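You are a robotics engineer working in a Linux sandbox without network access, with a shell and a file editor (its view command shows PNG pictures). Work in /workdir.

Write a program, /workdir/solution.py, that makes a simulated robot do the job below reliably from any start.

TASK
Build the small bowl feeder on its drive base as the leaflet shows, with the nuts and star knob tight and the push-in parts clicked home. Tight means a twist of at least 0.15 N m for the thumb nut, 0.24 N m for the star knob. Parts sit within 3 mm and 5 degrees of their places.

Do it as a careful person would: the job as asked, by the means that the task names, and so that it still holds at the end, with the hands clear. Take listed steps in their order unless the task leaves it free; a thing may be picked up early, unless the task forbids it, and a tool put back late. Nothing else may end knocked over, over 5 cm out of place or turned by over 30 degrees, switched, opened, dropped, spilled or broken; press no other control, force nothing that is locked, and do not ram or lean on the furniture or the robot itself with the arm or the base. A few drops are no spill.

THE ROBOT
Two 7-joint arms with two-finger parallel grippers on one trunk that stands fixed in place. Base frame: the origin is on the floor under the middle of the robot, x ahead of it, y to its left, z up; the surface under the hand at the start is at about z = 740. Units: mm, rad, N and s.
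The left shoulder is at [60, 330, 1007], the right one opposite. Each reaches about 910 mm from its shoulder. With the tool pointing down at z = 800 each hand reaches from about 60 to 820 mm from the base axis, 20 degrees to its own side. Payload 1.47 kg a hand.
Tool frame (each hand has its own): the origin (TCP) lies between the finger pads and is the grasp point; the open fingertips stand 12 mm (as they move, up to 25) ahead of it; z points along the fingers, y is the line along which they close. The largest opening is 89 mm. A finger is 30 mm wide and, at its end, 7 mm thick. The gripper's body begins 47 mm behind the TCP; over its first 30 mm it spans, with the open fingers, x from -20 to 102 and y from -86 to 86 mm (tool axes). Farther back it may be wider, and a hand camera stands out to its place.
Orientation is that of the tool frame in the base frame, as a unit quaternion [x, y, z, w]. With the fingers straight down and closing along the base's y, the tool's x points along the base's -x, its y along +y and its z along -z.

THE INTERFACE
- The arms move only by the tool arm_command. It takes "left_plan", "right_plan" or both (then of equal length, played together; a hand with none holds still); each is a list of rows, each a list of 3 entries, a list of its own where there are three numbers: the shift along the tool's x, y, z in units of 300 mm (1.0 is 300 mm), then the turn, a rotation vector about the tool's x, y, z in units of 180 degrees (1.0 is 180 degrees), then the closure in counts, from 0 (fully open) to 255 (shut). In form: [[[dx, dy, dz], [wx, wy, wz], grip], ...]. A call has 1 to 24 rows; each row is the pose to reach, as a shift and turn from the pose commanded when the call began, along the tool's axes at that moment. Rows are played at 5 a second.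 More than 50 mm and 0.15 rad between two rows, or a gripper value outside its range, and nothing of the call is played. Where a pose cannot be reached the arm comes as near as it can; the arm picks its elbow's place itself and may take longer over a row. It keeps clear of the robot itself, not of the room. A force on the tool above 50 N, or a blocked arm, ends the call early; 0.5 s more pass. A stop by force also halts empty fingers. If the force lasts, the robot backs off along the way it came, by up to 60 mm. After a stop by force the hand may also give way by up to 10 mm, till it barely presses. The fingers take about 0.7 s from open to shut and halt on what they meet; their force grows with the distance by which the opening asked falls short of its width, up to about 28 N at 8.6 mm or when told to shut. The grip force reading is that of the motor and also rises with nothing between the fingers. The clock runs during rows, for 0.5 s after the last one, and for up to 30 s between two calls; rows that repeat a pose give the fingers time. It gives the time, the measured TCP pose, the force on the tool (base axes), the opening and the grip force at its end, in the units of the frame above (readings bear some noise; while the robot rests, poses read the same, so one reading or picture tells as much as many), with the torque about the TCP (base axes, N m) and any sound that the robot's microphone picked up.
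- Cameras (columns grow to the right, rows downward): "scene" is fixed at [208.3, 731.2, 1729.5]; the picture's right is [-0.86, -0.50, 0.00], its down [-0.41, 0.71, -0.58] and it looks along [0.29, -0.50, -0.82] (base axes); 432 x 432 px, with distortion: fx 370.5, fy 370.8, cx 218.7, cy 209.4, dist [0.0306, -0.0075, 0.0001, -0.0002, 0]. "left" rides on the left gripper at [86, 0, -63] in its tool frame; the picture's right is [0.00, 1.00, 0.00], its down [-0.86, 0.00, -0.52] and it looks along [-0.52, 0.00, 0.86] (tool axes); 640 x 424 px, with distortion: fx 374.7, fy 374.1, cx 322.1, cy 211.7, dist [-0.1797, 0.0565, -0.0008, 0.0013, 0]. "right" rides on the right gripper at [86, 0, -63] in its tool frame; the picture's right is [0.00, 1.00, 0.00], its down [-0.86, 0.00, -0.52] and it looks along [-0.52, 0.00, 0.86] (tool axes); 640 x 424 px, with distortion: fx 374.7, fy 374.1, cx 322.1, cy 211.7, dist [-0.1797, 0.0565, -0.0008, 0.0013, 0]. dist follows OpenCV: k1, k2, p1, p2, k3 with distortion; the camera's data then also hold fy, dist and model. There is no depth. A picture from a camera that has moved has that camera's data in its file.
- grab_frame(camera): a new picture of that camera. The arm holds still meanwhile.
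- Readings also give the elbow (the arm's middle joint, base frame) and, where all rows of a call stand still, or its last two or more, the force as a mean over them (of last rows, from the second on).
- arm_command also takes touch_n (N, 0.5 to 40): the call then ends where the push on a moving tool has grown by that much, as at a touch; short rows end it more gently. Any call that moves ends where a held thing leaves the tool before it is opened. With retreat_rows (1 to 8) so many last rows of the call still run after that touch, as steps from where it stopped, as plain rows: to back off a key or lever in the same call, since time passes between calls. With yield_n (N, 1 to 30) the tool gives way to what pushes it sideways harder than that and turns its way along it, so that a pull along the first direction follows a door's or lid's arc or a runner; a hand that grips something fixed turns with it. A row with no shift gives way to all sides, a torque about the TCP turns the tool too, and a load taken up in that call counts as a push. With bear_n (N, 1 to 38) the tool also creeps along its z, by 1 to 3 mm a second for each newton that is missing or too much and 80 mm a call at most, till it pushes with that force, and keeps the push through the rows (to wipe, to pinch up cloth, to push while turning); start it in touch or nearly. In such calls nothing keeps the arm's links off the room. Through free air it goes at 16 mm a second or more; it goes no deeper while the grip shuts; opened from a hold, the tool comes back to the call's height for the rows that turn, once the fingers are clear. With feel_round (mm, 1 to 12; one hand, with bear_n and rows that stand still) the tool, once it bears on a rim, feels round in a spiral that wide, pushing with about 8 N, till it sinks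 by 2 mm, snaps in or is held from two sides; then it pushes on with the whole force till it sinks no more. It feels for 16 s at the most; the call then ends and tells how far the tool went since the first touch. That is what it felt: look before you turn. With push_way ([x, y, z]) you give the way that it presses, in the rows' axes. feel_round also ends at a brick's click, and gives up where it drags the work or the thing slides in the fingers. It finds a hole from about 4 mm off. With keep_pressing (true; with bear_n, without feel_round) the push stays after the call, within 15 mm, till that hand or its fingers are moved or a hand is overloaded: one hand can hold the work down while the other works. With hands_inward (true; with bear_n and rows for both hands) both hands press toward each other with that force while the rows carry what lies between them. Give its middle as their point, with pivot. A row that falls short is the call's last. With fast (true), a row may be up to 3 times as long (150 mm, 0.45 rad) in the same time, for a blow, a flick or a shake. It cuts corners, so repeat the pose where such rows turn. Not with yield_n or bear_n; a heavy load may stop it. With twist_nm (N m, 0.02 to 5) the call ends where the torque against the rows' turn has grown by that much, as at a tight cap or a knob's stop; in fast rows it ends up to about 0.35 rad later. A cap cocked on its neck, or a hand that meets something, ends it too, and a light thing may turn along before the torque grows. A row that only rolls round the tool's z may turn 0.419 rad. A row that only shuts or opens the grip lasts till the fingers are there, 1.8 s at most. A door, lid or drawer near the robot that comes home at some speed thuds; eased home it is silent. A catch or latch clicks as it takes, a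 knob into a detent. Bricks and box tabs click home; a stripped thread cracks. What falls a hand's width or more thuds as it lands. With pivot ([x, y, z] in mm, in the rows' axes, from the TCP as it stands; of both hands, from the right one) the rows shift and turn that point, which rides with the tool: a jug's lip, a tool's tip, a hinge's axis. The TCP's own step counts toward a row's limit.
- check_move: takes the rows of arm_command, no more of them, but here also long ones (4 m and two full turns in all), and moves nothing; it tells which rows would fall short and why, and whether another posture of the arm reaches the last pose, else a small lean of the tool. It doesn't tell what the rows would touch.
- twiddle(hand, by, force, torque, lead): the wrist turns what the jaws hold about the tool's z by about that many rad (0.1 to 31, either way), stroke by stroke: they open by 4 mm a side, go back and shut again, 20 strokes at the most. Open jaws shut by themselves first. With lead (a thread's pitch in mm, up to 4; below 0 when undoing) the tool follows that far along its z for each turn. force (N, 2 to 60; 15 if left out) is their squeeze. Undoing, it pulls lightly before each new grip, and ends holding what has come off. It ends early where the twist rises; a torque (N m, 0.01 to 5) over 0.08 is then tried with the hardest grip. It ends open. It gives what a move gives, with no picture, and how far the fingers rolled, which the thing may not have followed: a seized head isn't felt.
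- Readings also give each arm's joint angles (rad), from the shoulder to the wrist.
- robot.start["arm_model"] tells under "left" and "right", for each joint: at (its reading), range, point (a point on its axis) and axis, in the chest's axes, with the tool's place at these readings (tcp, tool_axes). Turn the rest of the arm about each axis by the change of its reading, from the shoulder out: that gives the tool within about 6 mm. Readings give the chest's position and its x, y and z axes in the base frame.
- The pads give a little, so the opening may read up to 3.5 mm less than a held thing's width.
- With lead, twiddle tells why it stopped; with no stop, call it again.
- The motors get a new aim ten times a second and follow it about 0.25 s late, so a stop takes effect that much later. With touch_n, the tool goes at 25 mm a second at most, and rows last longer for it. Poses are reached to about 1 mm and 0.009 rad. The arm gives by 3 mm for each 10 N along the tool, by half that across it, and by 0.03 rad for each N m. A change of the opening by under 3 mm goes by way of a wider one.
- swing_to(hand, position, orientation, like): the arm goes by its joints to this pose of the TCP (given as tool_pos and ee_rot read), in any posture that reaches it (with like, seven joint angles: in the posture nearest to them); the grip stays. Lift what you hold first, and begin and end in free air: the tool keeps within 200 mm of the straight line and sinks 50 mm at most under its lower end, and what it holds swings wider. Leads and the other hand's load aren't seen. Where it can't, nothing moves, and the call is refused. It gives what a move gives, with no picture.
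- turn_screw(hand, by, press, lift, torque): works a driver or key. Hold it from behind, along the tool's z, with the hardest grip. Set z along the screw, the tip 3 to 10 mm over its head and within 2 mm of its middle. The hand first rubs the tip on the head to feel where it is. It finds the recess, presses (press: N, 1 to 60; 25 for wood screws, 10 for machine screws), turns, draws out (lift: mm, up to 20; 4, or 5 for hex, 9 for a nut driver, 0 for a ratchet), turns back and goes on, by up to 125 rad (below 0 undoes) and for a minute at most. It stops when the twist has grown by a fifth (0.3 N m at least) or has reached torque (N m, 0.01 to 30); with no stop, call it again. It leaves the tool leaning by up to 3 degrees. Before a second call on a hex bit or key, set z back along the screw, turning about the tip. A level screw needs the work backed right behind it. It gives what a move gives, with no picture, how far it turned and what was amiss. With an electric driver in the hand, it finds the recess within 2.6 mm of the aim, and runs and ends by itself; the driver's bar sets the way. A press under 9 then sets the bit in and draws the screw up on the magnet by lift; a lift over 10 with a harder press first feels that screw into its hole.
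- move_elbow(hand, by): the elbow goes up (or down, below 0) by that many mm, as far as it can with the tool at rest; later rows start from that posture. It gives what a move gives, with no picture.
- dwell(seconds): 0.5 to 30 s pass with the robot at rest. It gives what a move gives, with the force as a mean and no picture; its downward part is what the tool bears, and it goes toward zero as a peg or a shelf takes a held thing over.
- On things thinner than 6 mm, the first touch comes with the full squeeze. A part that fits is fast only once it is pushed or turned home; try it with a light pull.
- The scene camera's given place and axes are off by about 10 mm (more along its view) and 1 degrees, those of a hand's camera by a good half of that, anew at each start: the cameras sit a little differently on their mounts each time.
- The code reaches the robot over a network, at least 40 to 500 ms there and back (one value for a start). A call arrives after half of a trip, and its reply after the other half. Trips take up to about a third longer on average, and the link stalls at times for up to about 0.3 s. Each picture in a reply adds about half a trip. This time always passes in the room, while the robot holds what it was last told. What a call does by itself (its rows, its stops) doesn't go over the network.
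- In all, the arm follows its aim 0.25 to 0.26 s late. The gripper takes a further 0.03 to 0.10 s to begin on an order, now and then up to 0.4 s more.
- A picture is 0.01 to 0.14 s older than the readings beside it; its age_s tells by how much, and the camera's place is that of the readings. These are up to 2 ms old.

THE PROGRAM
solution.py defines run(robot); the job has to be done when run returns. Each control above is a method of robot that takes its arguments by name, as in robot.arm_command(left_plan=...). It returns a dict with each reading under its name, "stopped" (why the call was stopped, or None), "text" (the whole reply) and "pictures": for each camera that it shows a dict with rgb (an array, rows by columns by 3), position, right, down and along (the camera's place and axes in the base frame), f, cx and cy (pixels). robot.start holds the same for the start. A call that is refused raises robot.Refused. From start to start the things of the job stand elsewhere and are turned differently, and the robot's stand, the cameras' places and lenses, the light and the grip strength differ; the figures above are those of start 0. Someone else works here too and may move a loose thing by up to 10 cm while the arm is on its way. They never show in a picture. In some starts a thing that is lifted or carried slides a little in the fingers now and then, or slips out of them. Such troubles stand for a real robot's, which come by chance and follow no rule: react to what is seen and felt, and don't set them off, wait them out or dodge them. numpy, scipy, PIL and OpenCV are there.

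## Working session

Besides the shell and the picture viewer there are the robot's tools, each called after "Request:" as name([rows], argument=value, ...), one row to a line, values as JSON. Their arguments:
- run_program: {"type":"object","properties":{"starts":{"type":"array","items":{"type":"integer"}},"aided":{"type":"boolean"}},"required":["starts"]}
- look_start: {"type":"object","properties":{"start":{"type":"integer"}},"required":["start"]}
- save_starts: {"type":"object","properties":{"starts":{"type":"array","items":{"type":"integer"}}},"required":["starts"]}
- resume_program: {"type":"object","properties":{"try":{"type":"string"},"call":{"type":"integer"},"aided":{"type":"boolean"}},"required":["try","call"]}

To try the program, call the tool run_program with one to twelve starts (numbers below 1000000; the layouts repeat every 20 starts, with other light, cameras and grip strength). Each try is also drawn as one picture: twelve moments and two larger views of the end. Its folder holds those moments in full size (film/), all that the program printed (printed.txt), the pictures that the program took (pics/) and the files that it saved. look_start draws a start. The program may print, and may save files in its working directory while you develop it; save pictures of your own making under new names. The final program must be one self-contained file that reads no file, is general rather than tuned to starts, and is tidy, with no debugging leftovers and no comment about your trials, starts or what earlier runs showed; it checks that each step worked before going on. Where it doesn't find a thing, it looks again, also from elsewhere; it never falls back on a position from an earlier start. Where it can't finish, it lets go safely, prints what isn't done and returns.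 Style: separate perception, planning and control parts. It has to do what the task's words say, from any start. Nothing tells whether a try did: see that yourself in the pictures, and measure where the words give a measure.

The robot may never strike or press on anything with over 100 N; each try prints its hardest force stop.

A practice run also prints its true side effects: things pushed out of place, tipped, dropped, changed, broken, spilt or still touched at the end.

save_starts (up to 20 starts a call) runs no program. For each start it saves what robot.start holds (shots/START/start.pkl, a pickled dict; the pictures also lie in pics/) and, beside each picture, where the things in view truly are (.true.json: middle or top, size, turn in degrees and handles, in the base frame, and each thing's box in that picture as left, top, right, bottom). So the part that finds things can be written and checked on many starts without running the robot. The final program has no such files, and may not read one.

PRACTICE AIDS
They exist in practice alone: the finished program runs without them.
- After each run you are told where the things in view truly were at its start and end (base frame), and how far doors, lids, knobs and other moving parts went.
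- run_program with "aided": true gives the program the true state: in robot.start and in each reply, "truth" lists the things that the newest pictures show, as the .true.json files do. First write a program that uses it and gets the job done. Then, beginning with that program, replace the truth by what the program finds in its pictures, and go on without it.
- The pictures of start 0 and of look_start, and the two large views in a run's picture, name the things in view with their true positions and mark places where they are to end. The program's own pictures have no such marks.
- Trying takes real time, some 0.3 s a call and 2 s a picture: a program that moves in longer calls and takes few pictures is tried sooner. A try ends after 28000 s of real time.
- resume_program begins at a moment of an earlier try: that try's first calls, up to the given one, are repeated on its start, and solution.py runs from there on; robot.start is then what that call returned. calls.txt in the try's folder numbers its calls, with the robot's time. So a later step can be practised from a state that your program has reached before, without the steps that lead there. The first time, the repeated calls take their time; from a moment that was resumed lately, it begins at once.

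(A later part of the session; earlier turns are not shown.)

```bash
cd /workdir; cat src/00_head.py src/20_kit.py src/22_leaflet.py
```

```text
"""Builds the small bowl feeder on its drive base.

The file has five parts: the shapes of the kit, perception (finding those shapes in
the hand cameras' pictures), planning (reach and clearance), control (moving, gripping,
fitting, screwing) and the job itself. Lengths are in mm, angles in rad, forces in N,
and poses are 4 x 4 matrices in the robot's base frame.
"""
import itertools
import re
from collections import Counter
from contextlib import suppress
from dataclasses import dataclass, replace
from functools import cache, cached_property, partial

import cv2
import numpy as np
from scipy.spatial import ConvexHull, KDTree
from scipy.spatial.transform import Rotation

PI = np.pi
TABLE_Z = 740.0
UP = np.array([0.0, 0.0, 1.0])


def pose(position=(0, 0, 0), turn=(0, 0, 0)):
    """A pose from a position and a rotation vector."""
    result = np.eye(4)
    result[:3, :3] = cv2.Rodrigues(np.asarray(turn, float))[0]
    result[:3, 3] = position
    return result


def poses_of(turns, positions):
    """A stack of poses from rotation matrices and positions."""
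    result = np.tile(np.eye(4), (len(positions), 1, 1))
    result[:, :3, :3], result[:, :3, 3] = turns, positions
    return result


def upright(x=0.0, y=0.0, z=0.0, yaw=0.0):
    c, s = np.cos(yaw), np.sin(yaw)
    return np.array([[c, -s, 0, x], [s, c, 0, y], [0, 0, 1, z], [0, 0, 0, 1.0]])


def inverse(frame):
    result = np.eye(4)
    result[:3, :3] = frame[:3, :3].T
    result[:3, 3] = -frame[:3, 3] @ frame[:3, :3]
    return result


def place(frame, points):
    """Points given in a frame, as seen from outside it."""
    return np.asarray(points, float) @ frame[:3, :3].T + frame[:3, 3]


def shifted(frame, by):
    result = frame.copy()
    result[:3, 3] += by
    return result


def rotation_vector(frame):
    return Rotation.from_matrix(frame[:3, :3]).as_rotvec()


def halfway(a, b):
    between = inverse(a) @ b
    return a @ pose(between[:3, 3] / 2, rotation_vector(between) / 2)


def yaw_of(frame):
    return np.arctan2(frame[1, 0], frame[0, 0])


def wrap(angle, period=2 * PI):
    return (angle + period / 2) % period - period / 2


def unit(vectors):
    return vectors / np.maximum(np.linalg.norm(vectors, axis=-1, keepdims=True), 1e-9)


def turned_down(directions):
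    """The least turns that make directions point straight down."""
    return Rotation.from_rotvec(unit(np.cross(UP, directions) + [1e-8, 0, 0]) * np.arccos(-directions[..., 2:].clip(-1, 1)))


def distance(a, b):
    return float(np.linalg.norm(a[:3, 3] - b[:3, 3]))


@dataclass(eq=False)
class Shape:
    """A kind of thing. Its frame has the origin under its axis, on the face that it stands on."""
    name: str
    solids: list
    key: str                # the colour by which it is first noticed
    fold: int = 1           # how many turns about z look the same; 0 for a round thing
    plain: bool = True      # whether its faces have only the colours given

    def __post_init__(self):
        self.edges = np.vstack([solid.edges() for solid in self.solids])
        self.corners = np.vstack([ring for solid in self.solids for ring in (solid.foot, solid.head)])
        self.radius = np.hypot(*self.corners[:, :2].T).max()
        self.height = self.corners[:, 2].max()
        self.centre = (self.corners.min(0) + self.corners.max(0)) / 2
        self.extent = np.linalg.norm(self.corners - self.centre, axis=1).max()

    @cached_property
    def skin(self):
        return np.vstack([solid.skin(3.0 if self.radius < 100 else 5.0) for solid in self.solids])

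    @cached_property
    def rests(self):
        """The outward normals of the sides on which it can lie without toppling."""
        planes, middle = ConvexHull(self.corners).equations, self.skin.mean(0)
        feet = middle - planes[:, :3] * (planes @ np.r_[middle, 1])[:, None]
        normals = planes[(feet @ planes[:, :3].T + planes[:, 3]).max(1) < 0.5, :3]
        return unit(np.unique(np.where(normals[:, 2:] < -0.99, -UP, normals).round(4), axis=0))

    @cached_property
    def faces(self):
        """All faces' corners in one array, where each face begins in it, their normals and colours."""
        rings, normals, colours = zip(*(face for solid in self.solids for face in solid.faces()))
        return np.vstack(rings), np.cumsum([0, *map(len, rings)]), np.array(normals), colours


def lobes(radius, depth, z):
    ring = circle(1.0, z, sides=36)
    ring[:, :2] *= (radius + depth * np.cos(np.arange(36) * PI / 3))[:, None]
    return ring


BASE = Shape("drive base", [
    block(198.3, 293.5, 0, 11.8, "grey", -10.2, -57.4),
    drum(78, 11.8, 37.1, "blue", sides=64), drum(78, 37.1, 40.2, "blue", top=75, sides=64),
    *thrice(socket(23.05, 35.05, 3.7, 40.2, 52.9, "blue", 52)),
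    drum(10.9, 40.2, 112.5, "metal"), drum(10.9, 112.5, 114.5, "metal", top=8.7),
    block(139.4, 55.5, 11.8, 44.6, "cream", 14, -170),
    drum(2.9, 44.6, 58, "metal", -32, -170),
    drum(9.7, 44.6, 57, "dark", 13, -170, bore=6.3),
    socket(22.8, 28.8, 2.75, 44.6, 53.5, "dark", 58, -170),
    socket(14.75, 14.75, 3.75, 11.8, 43.9, "metal", 35, -105),
    *[drum(12.1, 11.8, 31.9, "metal", -91.6, y, bore=9.25) for y in (-85, -155)]], "blue")
RACK = Shape("rack", [block(36, 199, 0, 2, "grey"), block(35.7, 159.8, 2, 26.3, "wood")], "wood", 2)
LEAFLET = Shape("leaflet", [Solid(oblong(195, 420, 0), oblong(3, 420, 257, 51), "cream")], "cream", plain=False)

KNOB = Shape("speed knob", [drum(11.7, 0, 15.8, "yellow", foot_bore=3.7), drum(11.7, 15.8, 17, "yellow", top=10.8)], "yellow", 0)
FUSE = Shape("fuse", [drum(5.9, 0, 13.3, "metal"), drum(8.35, 13.3, 27, "red", top=7.6)], "red", 0)
RELAY = Shape("relay", [block(21.6, 27.5, 0, 8, "dark"), block(21.6, 27.5, 8, 35.3, "blue")], "blue", 2)
COIL = Shape("magnet coil", [drum(24.1, 0, 2, "metal", foot_bore=11.8, sides=32), drum(22, 2, 54, "orange", sides=32),
                             drum(24.1, 54, 55.6, "metal", bore=11.8, sides=32)], "orange", 0)
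SPRING = Shape("spring pack", [
    block(32.8, 21.5, 0, 22, "metal"), Solid(oblong(5.8, 19, 22, -6.7), oblong(5.8, 19, 62.5, 6.9), "blue"),
    block(21.7, 21.7, 62.5, 76, "metal", 7.1), drum(2.85, 76, 96.3, "metal", 7.1, sides=12)], "blue")
PLATE = Shape("armature plate", [
    *thrice(block(18, 20.7, 0, 7.7, "red", 37), drum(12.4, 0, 7.7, "red", 52.5, bore=4.05, foot_bore=4.05)),
    drum(31.1, 0, 7.7, "red", sides=32), drum(19, 7.7, 31.8, "red"),
    Solid(circle(11.4, 31.8, sides=6, start=0.134), circle(11.4, 39.7, sides=6, start=0.134), "metal"),
    drum(3.9, 39.7, 65.8, "metal", sides=12)], "red", 3)
NUT = Shape("thumb nut", [drum(6.6, 0, 4.4, "brass", foot_bore=3.6), drum(10.65, 4.4, 15, "brass", bore=3.9)], "brass", 0)
BOWL = Shape("feeder bowl", [
    drum(70, 0, 6, "green", sides=48),
    Solid(circle(20.9, 6), circle(20.9, 9.8), "grey", True, [circle(12.2, 9.8, sides=6, start=PI / 6)]),
    Wall(circle(79, 0, sides=64), circle(79.3, 45, sides=64), "any", True, [circle(77, 45, sides=64)]),
    block(52, 17.1, 45.4, 47.4, "yellow", 25.9, -75.6), block(52, 2, 47.4, 54, "yellow", 25.9, -83.1)], "green")
CONE = Shape("centre cone", [drum(26.1, 0, 7.3, "cream", foot_bore=4.6, sides=32),
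                             drum(26.1, 7.3, 11.5, "cream", top=11.6, bore=4.6, sides=32)], "cream", 0)
STAR = Shape("star knob", [
    drum(9, 0, 17.3, "brass", foot_bore=4.5), Lobed(lobes(17.6, 1.3, 17.3), lobes(17.6, 1.35, 26.8), "dark", True),
    Lobed(lobes(17.6, 1.35, 26.8), lobes(14.9, 1.2, 29.7), "dark", True)], "dark", 6)
PILLAR = Shape("rail pillar", [drum(7.9, 0, 165.4, "grey"), drum(3.85, 165.4, 177.6, "grey", sides=12)], "grey", 0)
RAIL = Shape("feed rail", [
    block(123.7, 37.9, 0, 8.4, "metal", 0, 7.1, [circle(4.75, z, x) for x in (-35, 35) for z in (0, 8.4)]),
    socket(15.2, 12.4, 2.55, 8.4, 16, "metal", 0, -1.4),
    *[block(123.7, 6.8, 8.4, 16.4, "grey", 0, y) for y in (10.55, 22.6)]], "grey")
SENSOR = Shape("rail sensor", [block(15.4, 11.5, 0, 29.8, "orange"), drum(2.0, 29.8, 30.2, "red", sides=12)], "orange", 2)
POST = Shape("square post", [block(13.4, 13.4, 0, 180, "dark")], "dark", 4)
SWITCH = Shape("level switch", [
    block(27.5, 27.5, 0, 22.5, "green", holes=[oblong(14.75, 14.75, 0)]), block(27.5, 27.5, 22.5, 44, "green"),
    block(50.5, 5.8, 36.2, 39.6, "grey", 39),
    block(2.4, 22.1, 1.2, 37.3, "metal", 65.4)], "green")

IN_RACK = [(POST, upright(0, -60, 4)), (PILLAR, upright(0, 0, 4)), (PILLAR, upright(0, 60, 4))]
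FULL_RACK = Shape("rack", RACK.solids + [solid.moved(at) for shape, at in IN_RACK for solid in shape.solids], "wood")

# The loose parts and their numbers, the most telling first.
LOOSE = {BOWL: 1, PLATE: 1, COIL: 1, SPRING: 3, SWITCH: 1, RELAY: 1, RAIL: 1, CONE: 1, STAR: 1, NUT: 3, KNOB: 1,
         SENSOR: 1, FUSE: 1}


@dataclass(eq=False)
class Thing:
    shape: Shape
    pose: np.ndarray
    score: float = 1.0      # how well the pictures bear it out
    seen: float = 0.0       # how much of its edges they show, in pixels
    fitted: bool = False    # whether it is part of the feeder or the bench
    lost: bool = False      # whether it is no longer at its pose

    @property
    def middle(self):
        return place(self.pose, self.shape.centre)

    @property
    def standing(self):
        """Whether it stands upright on the table or in the rack."""
        return self.pose[2, 2] > 1 - 1e-7 and self.pose[2, 3] < TABLE_Z + 5

    @property
    def elevation(self):
        """How high its lowest point is over the table."""
        return place(self.pose, self.shape.corners)[:, 2].min() - TABLE_Z

    def laid(self):
        """The thing tipped on to the table, on each of the two nearest sides that it can lie on."""
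        normals, found = self.shape.rests @ self.pose[:3, :3].T, []
        while len(found) < 2 and normals[:, 2].min(initial=1) < -0.7:
            down = normals[normals[:, 2].argmin()]
            tipped = replace(self, pose=pose(self.middle, turned_down(down).as_rotvec()) @ pose(-self.middle) @ self.pose)
            found.append(replace(self, pose=shifted(tipped.pose, -tipped.elevation * UP)))
            normals = normals[normals @ down < 0.92]
        return found

    def reversals(self):
        """The thing turned half round about each of its axes; all of these take up much the same room."""
        middle = self.pose @ pose(self.shape.centre)
        return [replace(self, pose=middle @ pose(turn=PI * axis) @ pose(-self.shape.centre)) for axis in np.eye(3)]

    def deviation(self, other):
        """How far another pose lies from this one: in mm, and in rad beyond what symmetry hides."""
        turn, fold = self.pose[:3, :3].T @ other[:3, :3], self.shape.fold
        twist = wrap(np.arctan2(turn[1, 0] - turn[0, 1], turn[0, 0] + turn[1, 1]), 2 * PI / fold) if fold else 0.0
        return distance(self.pose, other), np.hypot(np.arccos(turn[2, 2].clip(-1, 1)), twist)


@dataclass(frozen=True)
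class Pinch:
    """A place where a part can be held."""
    point: tuple            # comes to lie between the pads
    axis: str               # the line along which they close: "x", "y", "z", or "round" for any level one
    width: float
    depth: float            # how far the fingertips should reach past the point
    floor: float = -np.inf  # the height in the part below which the fingers may not go
    firm: bool = True       # whether the hold is good enough for fitting the part, not just for fetching it


def end_to_end(shape):
    """A pinch for fetching a part that lies on its side."""
    return Pinch((0, 0, shape.height / 2), "z", shape.height, 4, firm=False)


PINCHES = {
    KNOB: [Pinch((0, 0, 11), "round", 23.4, 6), end_to_end(KNOB)],
    FUSE: [Pinch((0, 0, 21), "round", 16.4, 6), end_to_end(FUSE)],
    RELAY: [Pinch((0, 0, 25), "y", 28, 10), Pinch((0, 0, 25), "x", 22, 10), end_to_end(RELAY),
            Pinch((0, 0, 10), "y", 28, 4, firm=False), Pinch((0, 0, 10), "x", 22, 4, firm=False)],
    COIL: [Pinch((0, 0, 44), "round", 48, 14), Pinch((0, 0, 32), "round", 48, 10)],
    SPRING: [Pinch((7.1, 0, 69), axis, 21.7, 11) for axis in "yx"],
    PLATE: [Pinch((0, 0, 23), "round", 37.6, 11)],
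    NUT: [Pinch((0, 0, 10), "round", 21.4, 5), end_to_end(NUT)],
    BOWL: [Pinch((78, 0, 36), "x", 5, 13, floor=22.5)],
    CONE: [Pinch((0, 0, 5), "round", 52, 3.3)],
    STAR: [Pinch((0, 0, 22), "y", 36, 7)],
    PILLAR: [Pinch((0, 0, z), "round", 16, 14) for z in (150, 125)] + [Pinch((0, 0, 65), "round", 16, 7, firm=False)],
    RAIL: [*[Pinch((x, 7.1, 6), "y", 37.9, 4) for x in (0, 35, -35)], Pinch((0, 13, 8.2), "z", 16.4, 6),
           Pinch((0, 7.9, 11), "y", 36.2, 5, firm=False), Pinch((0, -6, 13), "x", 20.3, 3, firm=False)],
    SENSOR: [Pinch((0, 0, 22), "y", 12, 9), Pinch((0, 0, 22), "x", 16, 9), end_to_end(SENSOR),
             Pinch((0, 0, 8), "y", 12, 4, firm=False), Pinch((0, 0, 8), "x", 16, 4, firm=False)],
    POST: [Pinch((0, 0, z), "y", 14, 14) for z in (164, 135)] + [Pinch((0, 0, 65), "y", 14, 7, firm=False)],
    SWITCH: [Pinch((0, 0, 30), "y", 27.5, 12), Pinch((0, 0, 16), "x", 27.5, 8), Pinch((0, 0, 22), "z", 44, 8),
             *[Pinch((0, y, 24), "x", 27.5, 4, firm=False) for y in (8, -8)]],
}


@dataclass(eq=False)
class Step:
    """The fitting of one part."""
    shape: Shape
    seat: np.ndarray        # its place, in the frame of the drive base
    entry: float            # how far above that place it stays if it lands on the rim
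    rests_on: tuple = ()    # the steps whose parts give it its place, if not the base
    clicks: bool = False
    pitch: float = 0.0      # of its thread, if it is screwed on
    torque: float = 0.0     # N m, a little over what counts as tight
    passage: float = 0.0    # the height of a stud that it has to pass before it enters

    @property
    def rise(self):
        """How high over its place the part is brought."""
        return max(self.entry, self.passage) + 14


def leaflet_steps():
    """The steps in the order of the leaflet."""
    panel = [Step(KNOB, upright(-32, -170, 46), 12.3, clicks=True),
             Step(FUSE, upright(13, -170, 45), 12.2, clicks=True),
             Step(RELAY, upright(58, -170, 46), 9.1, clicks=True)]
    coil = Step(COIL, upright(0, 0, 40), 74.5)
    springs = [Step(SPRING, upright(yaw=k * 2 * PI / 3) @ upright(52, 0, 40, -PI / 2), 14) for k in range(3)]
    plate = Step(PLATE, upright(0, 0, 116, np.radians(-7.67)), 21.5, tuple(springs))
    nuts = [Step(NUT, spring.seat @ upright(7.1, 0, 84), 13.2, (spring,), pitch=1.0, torque=0.2) for spring in springs]
    bowl = Step(BOWL, upright(0, 0, 148, -PI / 2), 8, (plate,), passage=34)
    cone = Step(CONE, upright(0, 0, 158), 24, (plate,))
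    star = Step(STAR, upright(0, 0, 170), 12.5, (plate,), pitch=1.25, torque=0.3)
    pillars = [Step(PILLAR, upright(-91.6, y, 12), 19.9, clicks=True) for y in (-85, -155)]
    rail = Step(RAIL, upright(-91.6, -120, 177.1, -PI / 2), 12.5, tuple(pillars))
    sensor = Step(SENSOR, rail.seat @ upright(0, -1.4, 8.2), 8.2, (rail,), clicks=True)
    post = Step(POST, upright(35, -105, 12), 31.5)
    switch = Step(SWITCH, upright(35, -105, 170, PI / 2), 22, (post,))
    return [*panel, coil, *springs, plate, *nuts, bowl, cone, star, *pillars, rail, sensor, post, switch]
```

```bash
cd /workdir; cat /tmp/f.py; cat /tmp/b.py; cat dev/recon.py; diff -r dev/src_run025 src
```

```text
import sys; sys.path.insert(0,'/workdir/dev')
from recon import *
r=Recon('025_start61').built(11); b=r.bench
step=r.steps[11]; bowl=r.parts[step]; seat=b.base.pose@step.seat; ims=[]
last=np.r_[seat[:2,3],770]; near=np.array([last[:2]-250,last[:2]+250])
for ks in ((78,79,80),(79,80),(84,85,86),(78,79,80,87,88),(105,106,107,108,109,110)):
    for t in b.things: t.lost=t is bowl
    views=[r[k] for k in ks]; t0=time.time(); trusted=b.known()
    b.check_parts(trusted,views,last); print(ks,[t.shape.name for t in b.things if t.lost])
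    S=Search(views,b.table,trusted)
    C=S.candidates(BOWL,1,near,False)
    for c in C: print('  ',pz(c.pose),'%.2f'%c.score,int(c.seen))
    c=max(C,key=lambda c:c.score); bowl.pose=c.pose; bowl.lost=False
    b.check_parts([t for t in trusted if t.lost],views,last); print('  after',[t.shape.name for t in b.things if t.lost], [t.shape.name for t in trusted if overlap(c,t)])
    print(time.time()-t0)
import sys; sys.path.insert(0,'/workdir/dev')
from drops import *
def g(name):
    b=state(name); res=[]
    for step in b.steps:
        part=b.part_for(step); seat=b.seat(step)
        ok,out=chain(b,step,part)
        if not ok or len(out)>1: res.append('%s %s'%(step.shape.name.split()[-1],'+'.join(o.split()[1] if ' ' in o else o for o in out)))
        part.pose=seat; part.fitted=True
    return name+' '+'; '.join(res)
if __name__=='__main__':
    cv2.setNumThreads(1)
    names={}
    for d in sorted(glob.glob('/workdir/runs/02[0234]_*')): names[int(d.split('start')[1])%20]=os.path.basename(d)
    with Pool(2) as p:
        for r in p.imap(g,list(names.values())): print(r,flush=True)
# state of a run without the spy, rebuilt from its pictures
from off import *
class Recon:
    def __init__(s,name):
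        s.fs=[f[:-4] for f in sorted(glob.glob('/workdir/runs/%s/pics/*.png'%name),key=lambda f:int(os.path.basename(f).split('_')[0])) if not os.path.basename(f).startswith('000')]
        s.cams={'left':Camera(),'right':Camera()}; s.v={}; k=0
        for hand,side in (('left',1),('right',-1)):
            for y,facing in ((386,1),(66,1),(254,-1),(574,-1)):
                k+=1; s.v[k]=View(loadpic(s.fs[k-1]),s.cams[hand],pointing_down([510,y*side,1080],facing*side*PI/2),FULL_OPENING)
        s.bench=b=Bench([None,None]); cache='/tmp/recon_%s.pkl'%name
        if os.path.exists(cache):
            b.table,things,offs=pickle.load(open(cache,'rb')); b.things=[Thing(BYNAME[n],p) for n,p in things]; b.base=b.things[0]
            for h in offs: s.cams[h].offset=offs[h]
        else:
            nxt=iter([(9,10,11),(12,13,14)])
            b.overview=lambda:[s[k] for k in range(1,9)]; b.looks_at=lambda *a,**k:[s[k] for k in next(nxt)]
            b.survey(); pickle.dump((b.table,[(t.shape.name,t.pose) for t in b.things],{h:c.offset for h,c in s.cams.items()}),open(cache,'wb'))
    def __getitem__(s,n):
        n,opening=n if isinstance(n,tuple) else (n,FULL_OPENING)
        if n not in s.v or opening!=FULL_OPENING:
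            p=loadpic(s.fs[n-1]); c=s.cams[s.fs[n-1].split('_')[-1]]
            given=pose(p['position'],Rotation.from_matrix(np.transpose([p['right'],p['down'],p['along']])).as_rotvec())
            s.v[n]=View(p,c,c.unbiased(given)@inverse(MOUNT),opening)
        return s.v[n]
    def built(s,count):
        s.steps=leaflet_steps(); s.parts={}
        for step in s.steps:
            s.parts[step]=t=[t for t in s.bench.things if t.shape is step.shape and t not in s.parts.values()][0]
            if len(s.parts)<=count: t.pose=s.bench.base.pose@step.seat; t.fitted=True
        return s
def pz(T): return '%s tilt %.0f yaw %.0f'%((T[:3,3]-[0,0,740]).round(1),np.degrees(np.arccos(T[2,2].clip(-1,1))),np.degrees(yaw_of(T)))
diff -r dev/src_run025/35_edges.py src/35_edges.py
143,145c143,145
<     """Fits a part that rests in its seat, where it has a little play; a tall one may lean there."""
<     lean = 0.02 * (thing.shape.height > 80)
<     return refine(thing, views, others, np.array([1, 1, 0, lean, lean, 0.1 * (thing.shape.fold > 0)]), thing.pose)
---
>     """Fits a part that rests in its seat, where it has a little play. A tall one may lean; a slim one's spin does not show."""
>     lean, spin = 0.02 * (thing.shape.height > 80), 0.1 * (thing.shape.fold > 0 and thing.shape.radius > 12)
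>     return refine(thing, views, others, np.array([1, 1, 0, lean, lean, spin]), thing.pose)
diff -r dev/src_run025/40_search.py src/40_search.py
161,163c161,164
<     def __init__(self, views, table, known):
<         self.views, self.table, self.known = views, table, list(known)
<         self.sketches = {view: Sketch(view, table, known) for view in views}
---
>     def __init__(self, views, table, others):
>         self.views, self.table, self.others = views, table, list(others)
>         self.known = [thing for thing in others if not thing.lost]
>         self.sketches = {view: Sketch(view, table, self.known) for view in views}
167c168
<         return KDTree(np.vstack([place(thing.pose, thing.shape.skin) for thing in self.known] + [np.zeros((1, 3))]))
---
>         return KDTree(np.vstack([place(thing.pose, thing.shape.skin) for thing in self.others] + [np.zeros((1, 3))]))
170c171
<         """Whether a thing would hang in the air, clear of the table and of all that is known."""
---
>         """Whether a thing would hang in the air, clear of the table and of where the others were last known."""
183c184,185
<                 fits.append((replace(thing, score=thing.score - 0.15 * self.afloat(thing)), edges.score, leeway is ON_TABLE))
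---
>                 thing.score = thing.score * min(1.0, thing.seen / (4 * shape.extent)) - 0.15 * self.afloat(thing)
>                 fits.append((thing, edges.score, leeway is ON_TABLE))
diff -r dev/src_run025/55_clearance.py src/55_clearance.py
37c37,39
<     """The surfaces that a hand has to keep off, as points and as a map of heights."""
---
>     """The surfaces that a hand has to keep off, as points and as a map of heights.
> 
>     A lost thing may still be where it was last known, so it stays on the map."""
42,45c44,48
<         self.points = np.vstack([place(thing.pose, thing.shape.skin) for thing in things] + [np.zeros((1, 3))])
<         heights = np.full(self.CELLS, TABLE_Z, np.float32)
<         np.maximum.at(heights, self.cells(self.points), self.points[:, 2])
<         self.maps = {0: heights}
---
>         skins = {thing: place(thing.pose, thing.shape.skin) for thing in things}
>         self.points = np.vstack([skin for thing, skin in skins.items() if not thing.lost] + [np.zeros((1, 3))])
>         self.maps = {0: np.full(self.CELLS, TABLE_Z, np.float32)}
>         for skin in skins.values():
>             np.maximum.at(self.maps[0], self.cells(skin), skin[:, 2])
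diff -r dev/src_run025/70_hand.py src/70_hand.py
179c179
<             if self.feel(shifted(goal, hop - 5 * UP), 3, 2.5) and not self.link.latched:
---
>             if self.feel(shifted(goal, hop - 5 * UP), 3, 2.5) and not (self.link.latched or step.passage):
diff -r dev/src_run025/80_bench.py src/80_bench.py
19,21c19,20
<         obstacles = Obstacles(self.known())
<         for headroom in (120, 40):
<             way = plan_route(hand.arm, obstacles, self.table, hand.tool, goal, (hand.opening, opening), None, headroom)
---
>         for things, headroom in ((self.things, 120), (self.things, 40), (self.known(), 120)):
>             way = plan_route(hand.arm, Obstacles(things), self.table, hand.tool, goal, (hand.opening, opening), None, headroom)
66c65
<         views, obstacles = [], Obstacles(self.known())
---
>         views, obstacles = [], Obstacles(self.things)
128a128
>         last[2] += (Obstacles(self.known()).height(last, 22) - TABLE_Z) / 2
132a133
>         others, trusted = [thing for thing in self.things if thing is not part], self.known()
139,140c140,141
<             self.check_parts(views, last)
<             for found in Search(views, self.table, self.known() + doubted).find({part.shape: 1}, area, standing=False, enough=0.25):
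---
>             self.check_parts(trusted, views, last)
>             for found in Search(views, self.table, others + doubted).find({part.shape: 1}, area, standing=False, enough=0.25):
142,143c143,144
<                     views += self.looks_at(found.middle, 220, subject=found)
<                     found = Search(best_views(views, found, 5), self.table, self.known()).identify(part.shape, found.middle, False, [found])
---
>                     views += self.looks_at(found.middle, 200 + part.shape.radius, subject=found)
>                     found = Search(best_views(views, found, 5), self.table, others).identify(part.shape, found.middle, False, [found])
147c148
<                     return
---
>                     return self.check_parts([thing for thing in trusted if thing.lost], views, last)
154,156c155,157
<     def check_parts(self, views, spot):
<         """Marks parts round a spot as lost if the pictures show that they have been knocked away."""
<         for thing in self.known():
---
>     def check_parts(self, things, views, spot):
>         """Marks parts round a spot as lost if they should show in the pictures and do not, and else as not lost."""
>         for thing in things:
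diff -r dev/src_run025/85_builder.py src/85_builder.py
38c38
<         self.bench.check_parts(views, self.bench.base.middle)
---
>         self.bench.check_parts(self.bench.known(), views, self.bench.base.middle)
68c68
<         return upright(*position[:2], seat[2, 3], yaw_of(turn.as_matrix() @ seat[:3, :3]))
---
>         return upright(*position[:2], seat[2, 3], yaw_of(seat) + np.clip(turn.as_rotvec()[2], -0.015, 0.015))
```

```bash
cd /workdir; cat src/70_hand.py; cat src/35_edges.py
```

```text
# ======================================================================================
# Control
# ======================================================================================

class Trouble(Exception):
    """Something that did not work out as planned."""


class Slipped(Trouble):
    """A part has left the fingers."""


class Stuck(Exception):
    """The job cannot go on."""


class Link:
    """The robot, its latest readings, and whether the last catch that it heard took or let go."""

    def __init__(self, robot):
        self.robot, self.reading, self.latched = robot, robot.start, False

    def call(self, control, **arguments):
        try:
            self.reading = getattr(self.robot, control)(**arguments)
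        except self.robot.Refused as refusal:
            raise Trouble(f"{control} was refused: {refusal}") from refusal
        for sound in re.findall("snap|pop", str(self.reading.get("heard"))):
            self.latched = sound == "snap"
        return self.reading


class Hand:
    """One arm with its gripper and its camera."""
    SHUT = 255
    GIVE = np.array([0.15, 0.15, 0.3])      # mm by which the arm yields for each newton
    HOPS = np.array([[np.cos(2.4 * k), np.sin(2.4 * k), 0] for k in range(20)]) * 0.8 * np.sqrt(np.c_[:20])

    def __init__(self, link, side):
        self.link, self.side = link, side
        chest = np.eye(4)
        chest[:3] = np.c_[np.transpose(link.reading["chest axes"]), link.reading["chest position"]]
        self.arm = Arm(link.reading["arm_model"][side], chest)
        self.camera = Camera()
        self.closure = 0
        self.load = None        # the part in the fingers, with its pose in the tool's frame

    def read(self, name):
        return self.link.reading[f"{self.side}_{name}"]

    @property
    def tool(self):
        return pose(self.read("tool_pos"), Rotation.from_quat(self.read("ee_rot")).as_rotvec())

    @property
    def opening(self):
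        return self.read("gripper_width")

    def look(self):
        """A picture, taken once the arm has come fully to rest."""
        self.link.call("dwell", seconds=0.5)
        picture = self.link.robot.grab_frame(camera=self.side)["pictures"][self.side]
        return View(picture, self.camera, self.tool, self.opening)

    def play(self, way, **options):
        """Passes through poses of the tool, and tells whether nothing stopped it."""
        for first in range(0, len(way), 23):
            into = inverse(self.tool)
            rows = [[((into @ tool)[:3, 3] / 300).tolist(), (rotation_vector(into @ tool) / PI).tolist(), self.closure]
                    for tool in way[first:first + 23]]
            stopped = self.link.call("arm_command", **{f"{self.side}_plan": rows}, **options)["stopped"]
            if self.load and (self.opening < 1.5 or "left the tool" in str(stopped)):
                raise Slipped(f"the {self.load.shape.name} slipped out of the fingers")
            if stopped:
                return False
        return True

    def follow(self, *legs):
        """Goes through free air, with a short halt after each leg so as not to cut the corner."""
        way, end = [], self.tool
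        for leg in legs:
            rows = paced([end, *leg], 24 if self.load else 44)
            way, end = way + rows + rows[-1:] * (len(rows) > 1), rows[-1]
        through = self.play(way)
        if through and distance(self.tool, end) > 4:
            through = self.play(straight(self.tool, end, 20) + [end]) and distance(self.tool, end) < 10
        if not through:
            raise Trouble(f"the {self.side} arm did not get through: {self.link.reading['stopped'] or 'out of reach'}")

    def settle(self, goal):
        """Corrects the pose till the readings show the goal."""
        for _ in range(3):
            if distance(self.tool, goal) < 0.5 and np.linalg.norm(rotation_vector(inverse(self.tool) @ goal)) < 0.006:
                break
            self.play(straight(self.tool, goal, 20) + [goal])

    def feel(self, goal, force, step):
        """Goes straight towards a pose till it meets that much force; tells whether it met none."""
        return self.play(straight(self.tool, goal, step), touch_n=force)

    def swing(self, goal):
        """Goes to a pose by the joints, which also brings the elbow back up."""
        self.link.call("swing_to", hand=self.side, position=goal[:3, 3].tolist(), like=self.arm.solve(goal[None])[0][0].tolist(),
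                       orientation=Rotation.from_matrix(goal[:3, :3]).as_quat().tolist())

    def aim_fingers(self, opening):
        self.closure = int(np.clip(round(self.SHUT * (1 - opening / FULL_OPENING)), 0, self.SHUT))

    def set_fingers(self, opening):
        self.aim_fingers(opening)
        self.play([self.tool])

    def approach(self, goal):
        """Brings the empty fingers to a pose along their own line, minding any touch."""
        lined_up = self.arm.hover(goal, -place(inverse(goal), self.tool[:3, 3])[2])
        if distance(self.tool, lined_up) > 1.5:
            self.follow([lined_up])
        if self.feel(goal, 5, 5.0):
            self.settle(goal)
        elif distance(self.tool, goal) > 1.5:
            self.follow([lined_up])
            raise Trouble("the fingers met something on their way in")

    def grip(self, shape, grasp, goal):
        """Shuts the fingers, which have been brought to a goal, on a part."""
        self.set_fingers(0)
        if not grasp.fits(self.opening):
            width = self.opening
            self.let_go(grasp)
            raise Trouble(f"the fingers shut to {width:.0f} mm, which does not fit the {shape.name}")
        miss = inverse(self.tool) @ goal
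        self.load = Thing(shape, pose(miss[:3, 3] * [1, 0, 1], rotation_vector(miss) * [0, 1, 0]) @ inverse(grasp.pose))

    def let_go(self, grasp):
        """Opens the fingers and draws them back clear of the part."""
        self.load = None
        self.set_fingers(grasp.opening)
        self.draw_back(grasp)

    def draw_back(self, grasp):
        self.follow([self.arm.hover(self.tool, grasp.standoff)])

    def abandon(self):
        """Lowers the load till it rests on whatever is under it, lets go and rises. Gives where it was left."""
        load, self.load, start = self.load, None, self.tool
        self.feel(shifted(start, (TABLE_Z - start[2, 3]) * UP), 3, 4.0)
        left = self.tool @ load.pose
        self.set_fingers(self.opening + SPARE_OPENING)
        self.feel(shifted(start, 30 * UP), 10, 5.0)
        return left

    def give_way(self, least):
        """Yields to the force on the tool, if it is over the least that matters."""
        force = np.array(self.read("ft_force"))
        if np.linalg.norm(force) > least:
            self.play([shifted(self.tool, self.GIVE * force)])

    def push(self, goal, force):
        """Pushes down to a little below a pose's height, giving way to what presses from the side."""
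        sideways = np.array(self.read("ft_force")) * [1, 1, 0]
        down = min(0.0, goal[2, 3] - self.tool[2, 3]) - 2 - self.GIVE[2] * force
        self.feel(shifted(self.tool, self.GIVE * sideways * (np.linalg.norm(sideways) > 2) + down * UP), force, 1.5)
        self.give_way(6)

    def insert(self, seat, step):
        """Lowers the load into its seat; where it lands on the rim, tries again a little to the side."""
        goal, rim = seat @ inverse(self.load.pose), max(step.entry, step.passage)
        hover, self.link.latched = rim + 2.5, False

        def height():
            return self.tool[2, 3] - goal[2, 3]

        def entered():
            return self.link.latched and step.clicks or height() < step.entry - (2.8 if step.clicks else 3.5)
        if not self.feel(shifted(goal, hover * UP), 3, 3.0):
            hover = max(hover, height() + 2.5)
        for hop in self.HOPS:
            self.settle(shifted(goal, hop + hover * UP))
            if self.feel(shifted(goal, hop - 5 * UP), 3, 2.5) and not (self.link.latched or step.passage):
                raise Trouble(f"the {step.shape.name} met nothing in its seat")
            for force in (8, 12) if step.clicks else (5, 5):
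                if not entered() and height() < step.entry - 0.3:
                    self.push(goal, force)
            if entered() and (step.pitch or self.push_home(goal, step.clicks)):
                return
            hover, early = max(step.entry, height()) + 2.5, height() - rim
            self.follow([shifted(self.tool, (hover - height()) * UP)])
            if early > 8:
                self.load.pose = inverse(self.tool) @ shifted(self.tool @ self.load.pose, -early * UP)
                raise Trouble(f"the {step.shape.name} has slid down in the fingers")
        raise Trouble(f"the {step.shape.name} did not find its seat")

    def push_home(self, goal, clicks):
        """Pushes ever harder till the load is down or has clicked. Tells whether it may be let go."""
        for force in (8, 12, 16, 20, 26):
            self.push(goal, force)
            down = self.tool[2, 3] < goal[2, 3] + 2.5
            if self.link.latched if clicks else down:
                return True
        return down or not clicks

    def press(self, goal):
        """Presses straight down with shut fingertips, which stand just over a part, till it clicks or goes no deeper."""
        self.feel(shifted(goal, -2 * UP), 3, 3.0)
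        for force in (12, 20, 26):
            self.feel(shifted(goal, -(2 + self.GIVE[2] * force) * UP), force, 1.5)
            if self.link.latched:
                break

    def screw(self, home, step):
        """Turns a part between the open fingers till it is tight; home is where the tool will then be."""
        height = self.tool[2, 3] - home[2, 3]
        for _ in range(5):
            reply = self.link.call("twiddle", hand=self.side, by=20.0, lead=step.pitch, torque=step.torque)
            self.aim_fingers(self.opening)
            if reply["stopped"]:
                return "torque" in reply["stopped"]
            height = max(0.0, height - step.pitch * abs(reply["fingers rolled"]) / (2 * PI))
            self.settle(shifted(home, height * UP) @ upright(yaw=yaw_of(inverse(home) @ self.tool)))
        return False
def hidden(points, eye, thing):
    """Which of the points a thing hides from the eye."""
    sight, middle = unit(points - eye), thing.middle - eye
    near = np.linalg.norm(np.cross(sight, middle), axis=1) < thing.shape.extent + 1
    result = np.zeros(len(points), bool)
    if near.any():
        into = inverse(thing.pose)
        points, eye = place(into, points[near]), place(into, eye)
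        result[near] = np.any([solid.hides(points, eye) for solid in thing.shape.solids], 0)
    return result


def share_hidden(thing, eye, others):
    """The share of a thing's corners that other things hide from the eye."""
    return np.any([hidden(place(thing.pose, thing.shape.corners), eye, other) for other in others], 0).mean()


def edge_points(thing, view, others):
    """Points a few pixels apart on the visible edges of a thing, and the edges' directions."""
    edges = thing.shape.edges
    sight = place(inverse(thing.pose), view.eye) - edges[:, :3]
    edges = edges[(edges[:, 6:9] * sight).sum(1) * (edges[:, 9:] * sight).sum(1) <= 0]
    starts, ends = place(thing.pose, edges[:, :3]), place(thing.pose, edges[:, 3:6])
    lengths = np.linalg.norm(view.project(starts) - view.project(ends), axis=1)
    counts = np.clip(np.round(lengths / 3), 1, 60).astype(int)
    which = np.repeat(np.arange(len(edges)), counts)
    part = (np.arange(len(which)) + 0.5 - (np.cumsum(counts) - counts)[which]) / counts[which]
    points = starts[which] + part[:, None] * (ends - starts)[which]
    keep = view.inside(view.project(points), 6)
    for cover in [thing, view.fingers, *others]:
        keep[keep] = ~hidden(points[keep], view.eye, cover)
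    return points[keep], unit(ends - starts)[which[keep]], np.minimum(lengths / counts / 3, 1)[which[keep]]


def contrast_across(view, pixels, across, steps):
    """The picture's contrast across each expected edge, at so many pixels from it."""
    lines, along = pixels[:, None] + steps[:, None] * across[:, None], across[:, ::-1] * [1, -1]
    change = sum(side * cv2.remap(view.rgb, (lines + (0.5 * side * across + k * along)[:, None]).astype(np.float32),
                                  None, cv2.INTER_CUBIC, borderMode=cv2.BORDER_REPLICATE)
                 for side in (-1, 1) for k in (-1, 0, 1))
    return np.linalg.norm(change, axis=2) / 3


def common_shift(view, pixels, across, lengths, reach):
    """The shift in the picture that puts most of the expected edges on real ones."""
    contrast = contrast_across(view, pixels, across, np.arange(-3 * reach, 3 * reach + 1) / 2)
    shifts = np.mgrid[-reach:reach + 1, -reach:reach + 1].reshape(2, -1).T
    hits = np.take_along_axis(contrast / (contrast + 25), np.round(2 * across @ shifts.T + 3 * reach).astype(int), 1)
    return shifts[(lengths @ hits * (1 - 0.05 * (shifts ** 2).sum(1) / reach ** 2)).argmax()]


def seek_edges(view, pixels, across, doubt):
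    """How far off the picture's edges lie, across the expected ones, and how clear they are."""
    steps = np.arange(-1, 1.001, 1 / 12) * (max(2.0, 2.2 * doubt) + 0.5)
    contrast = contrast_across(view, pixels, across, steps)
    before, peak, after = contrast[:, :-2], contrast[:, 1:-1], contrast[:, 2:]
    merit = ((peak >= before) & (peak > after)) * peak / (peak + 30) * np.exp(-0.5 * (steps[1:-1] / doubt) ** 2)
    best = np.arange(len(pixels)), merit.argmax(1)
    fine = np.clip(0.5 * (before - after)[best] / np.minimum((before - 2 * peak + after)[best], -1e-6), -1, 1)
    clarity = np.where(merit[best] > 0, peak[best] ** 2 / (peak[best] ** 2 + 15.0 ** 2), 0)
    return steps[1:-1][best[1]] + fine * (steps[1] - steps[0]), clarity


@dataclass
class EdgeMatch:
    """A thing's edges as measured in one picture."""
    view: View
    points: np.ndarray
    slopes: np.ndarray      # pixels across the edge for each mm that its point moves
    misses: np.ndarray
    clarity: np.ndarray
    lengths: np.ndarray     # the share of edge that each point stands for

    @property
    def hits(self):
        return self.clarity * np.exp(-(self.misses / 1.2) ** 2)

    def influence(self, frame):
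        """How the edges shift with a shift along, and a turn about, the axes of a frame."""
        return np.c_[self.slopes @ frame[:3, :3], np.cross(self.points - frame[:3, 3], self.slopes) @ frame[:3, :3]]


def match_edges(thing, views, others, doubt):
    """With a doubt of over 3 pixels, the edges are first sought all together."""
    matches = []
    for view in views:
        points, directions, lengths = edge_points(thing, view, others)
        if len(points) >= 8:
            pixels = view.project(points)
            across = unit(view.project(points + 0.1 * directions) - pixels)[:, ::-1] * [-1, 1]
            slopes = ((view.project(points + 0.1 * np.eye(3)[:, None]) - pixels) * across).sum(2).T / 0.1
            shift = common_shift(view, pixels, across, lengths, doubt) if doubt > 3 else np.zeros(2)
            misses, clarity = seek_edges(view, pixels + shift, across, min(doubt, 2.5))
            matches.append(EdgeMatch(view, points, slopes, misses + across @ shift, clarity, lengths))
    return matches


def robust_step(influence, matches, doubt, leeway, so_far):
    """The change that best explains the edges' misses, held back by each value's leeway."""
    misses = np.concatenate([match.misses for match in matches])
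    trust = np.concatenate([match.clarity * match.lengths for match in matches])
    stiffness, step = 1 / np.maximum(leeway, 1e-6) ** 2, np.zeros(len(leeway))
    for tolerance in np.geomspace(2 * doubt, 0.8 * min(doubt, 2.5), 6):
        weighted = influence.T * trust / (1 + ((misses - influence @ step) / tolerance) ** 2) ** 2
        step = np.linalg.solve(weighted @ influence + np.diag(stiffness), weighted @ misses - stiffness * so_far)
    return step


ON_TABLE = np.array([20, 20, 0, 0, 0, 0.3])
FREE = np.array([5, 5, 5, 0.2, 0.2, 0.2])
MOUNT_LEEWAY = np.array([4, 4, 7, 0.012, 0.012, 0.012])


def refine(thing, views, others, leeway=ON_TABLE, pivot=None, doubts=(5, 2, 1.5, 1, 1)):
    """Moves a thing till its edges lie on those of the pictures.

    The leeway tells how far it may shift along and turn about the pivot's axes, or else its own.
    The score is the share of its visible edges that the pictures show."""
    if pivot is None:
        pivot, leeway = thing.pose @ pose(thing.shape.centre), leeway * [1, 1, 1, 1, 1, thing.shape.fold > 0]
    thing, so_far = replace(thing, score=0.0, seen=0.0), np.zeros(6)
    for doubt in doubts:
        matches = match_edges(thing, views, others, doubt)
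        if not matches:
            return thing
        step = robust_step(np.vstack([match.influence(pivot) for match in matches]), matches, doubt, leeway, so_far)
        so_far += step
        thing.pose = pivot @ pose(step[:3], step[3:]) @ inverse(pivot) @ thing.pose
        pivot = shifted(pivot, pivot[:3, :3] @ step[:3])
    lengths = np.concatenate([match.lengths for match in matches])
    hits = np.concatenate([match.hits for match in matches])
    thing.score, thing.seen = lengths @ hits / lengths.sum(), 3 * lengths.sum()
    return thing


def refine_height(thing, views, others, rises):
    """Fits of a thing that can only have moved up or down, each from another height."""
    return [refine(replace(thing, pose=shifted(thing.pose, rise * UP)), views, others, 3 * np.eye(6)[2], pose(thing.middle))
            for rise in rises]


def refine_seated(thing, views, others):
    """Fits a part that rests in its seat, where it has a little play. A tall one may lean; a slim one's spin does not show."""
    lean, spin = 0.02 * (thing.shape.height > 80), 0.1 * (thing.shape.fold > 0 and thing.shape.radius > 12)
    return refine(thing, views, others, np.array([1, 1, 0, lean, lean, spin]), thing.pose)


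def refine_placed(part, views, others, seat, spins):
    """Fits a part that has been put upright into its seat, though maybe not all the way, or spun by some angles."""
    height = part.pose[2, 3] - seat[2, 3]
    fits = [fit for spin in spins for fit in refine_height(
        replace(part, pose=upright(*seat[:3, 3], yaw_of(part.pose) + spin)), views, others, (height, 0, 6))]
    seen = max(fits, key=lambda fit: fit.score - 0.002 * abs(fit.pose[2, 3] - part.pose[2, 3]))
    if seen.pose[2, 3] < seat[2, 3] + 1.8:
        seen.pose[2, 3] = seat[2, 3]
    return refine_seated(seen, views, others)


def refine_askew(part, views, others):
    """Fits a part that may have come to sit askew."""
    leans = [replace(part, pose=part.pose @ pose(turn=lean)) for lean in np.vstack([[0, 0, 0], circle(0.12, 0, sides=4)])]
    return max((refine(leaning, views, others, FREE / 2, doubts=(4, 2, 1.5, 1, 1)) for leaning in leans), key=lambda fit: fit.score)


def telling_edges(thing, rival, views, others):
    """How far the pictures bear out those edges of a thing that a rival pose of it lacks; below 0 they speak against it."""
    evidence = 0.0
    for match in match_edges(thing, views, others, 1):
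        pixels, theirs = match.view.project(match.points), match.view.project(edge_points(rival, match.view, others)[0])
        own = np.linalg.norm(pixels[:, None] - theirs, axis=2).min(1, initial=99) > 4
        evidence += (own * match.lengths) @ (match.hits - 0.3)
    return evidence


def reversed_fit(thing, views, others):
    """The fit of a thing the other way round, if the pictures speak for that; else None."""
    for rival in thing.reversals():
        rival = refine(rival, views, others, np.array([2, 2, 0, 0, 0, 0]), pose(thing.middle), (4, 2, 1.5, 1, 1))
        if rival.score > thing.score - 0.05 and telling_edges(rival, thing, views, others) > telling_edges(thing, rival, views, others) + 2:
            return rival
    return None


def calibrate(things, views, others, doubts):
    """Corrects the places of things on the table together with how the cameras sit on their mounts."""
    cameras = list(dict.fromkeys(view.camera for view in views))
    leeway = np.r_[np.tile(MOUNT_LEEWAY, len(cameras)), np.tile(ON_TABLE, len(things))]
    for doubt in doubts:
        matches, rows = [], []
        for k, thing in enumerate(things, len(cameras)):
            for match in match_edges(thing, views, [other for other in things + others if other is not thing], doubt):
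                row = np.zeros((len(match.misses), len(leeway) // 6, 6))
                row[:, cameras.index(match.view.camera)] = -match.influence(match.view.frame)
                row[:, k] = match.influence(thing.pose)
                matches.append(match)
                rows.append(row.reshape(len(row), -1))
        so_far = np.r_[np.ravel([[c.offset[:3, 3], rotation_vector(c.offset)] for c in cameras]), np.zeros(6 * len(things))]
        steps = robust_step(np.vstack(rows), matches, doubt, leeway, so_far).reshape(-1, 2, 3)
        for camera, step in zip(cameras, steps):
            camera.offset = camera.offset @ pose(*step)
        for thing, step in zip(things, steps[len(cameras):]):
            thing.pose = thing.pose @ pose(*step)
```

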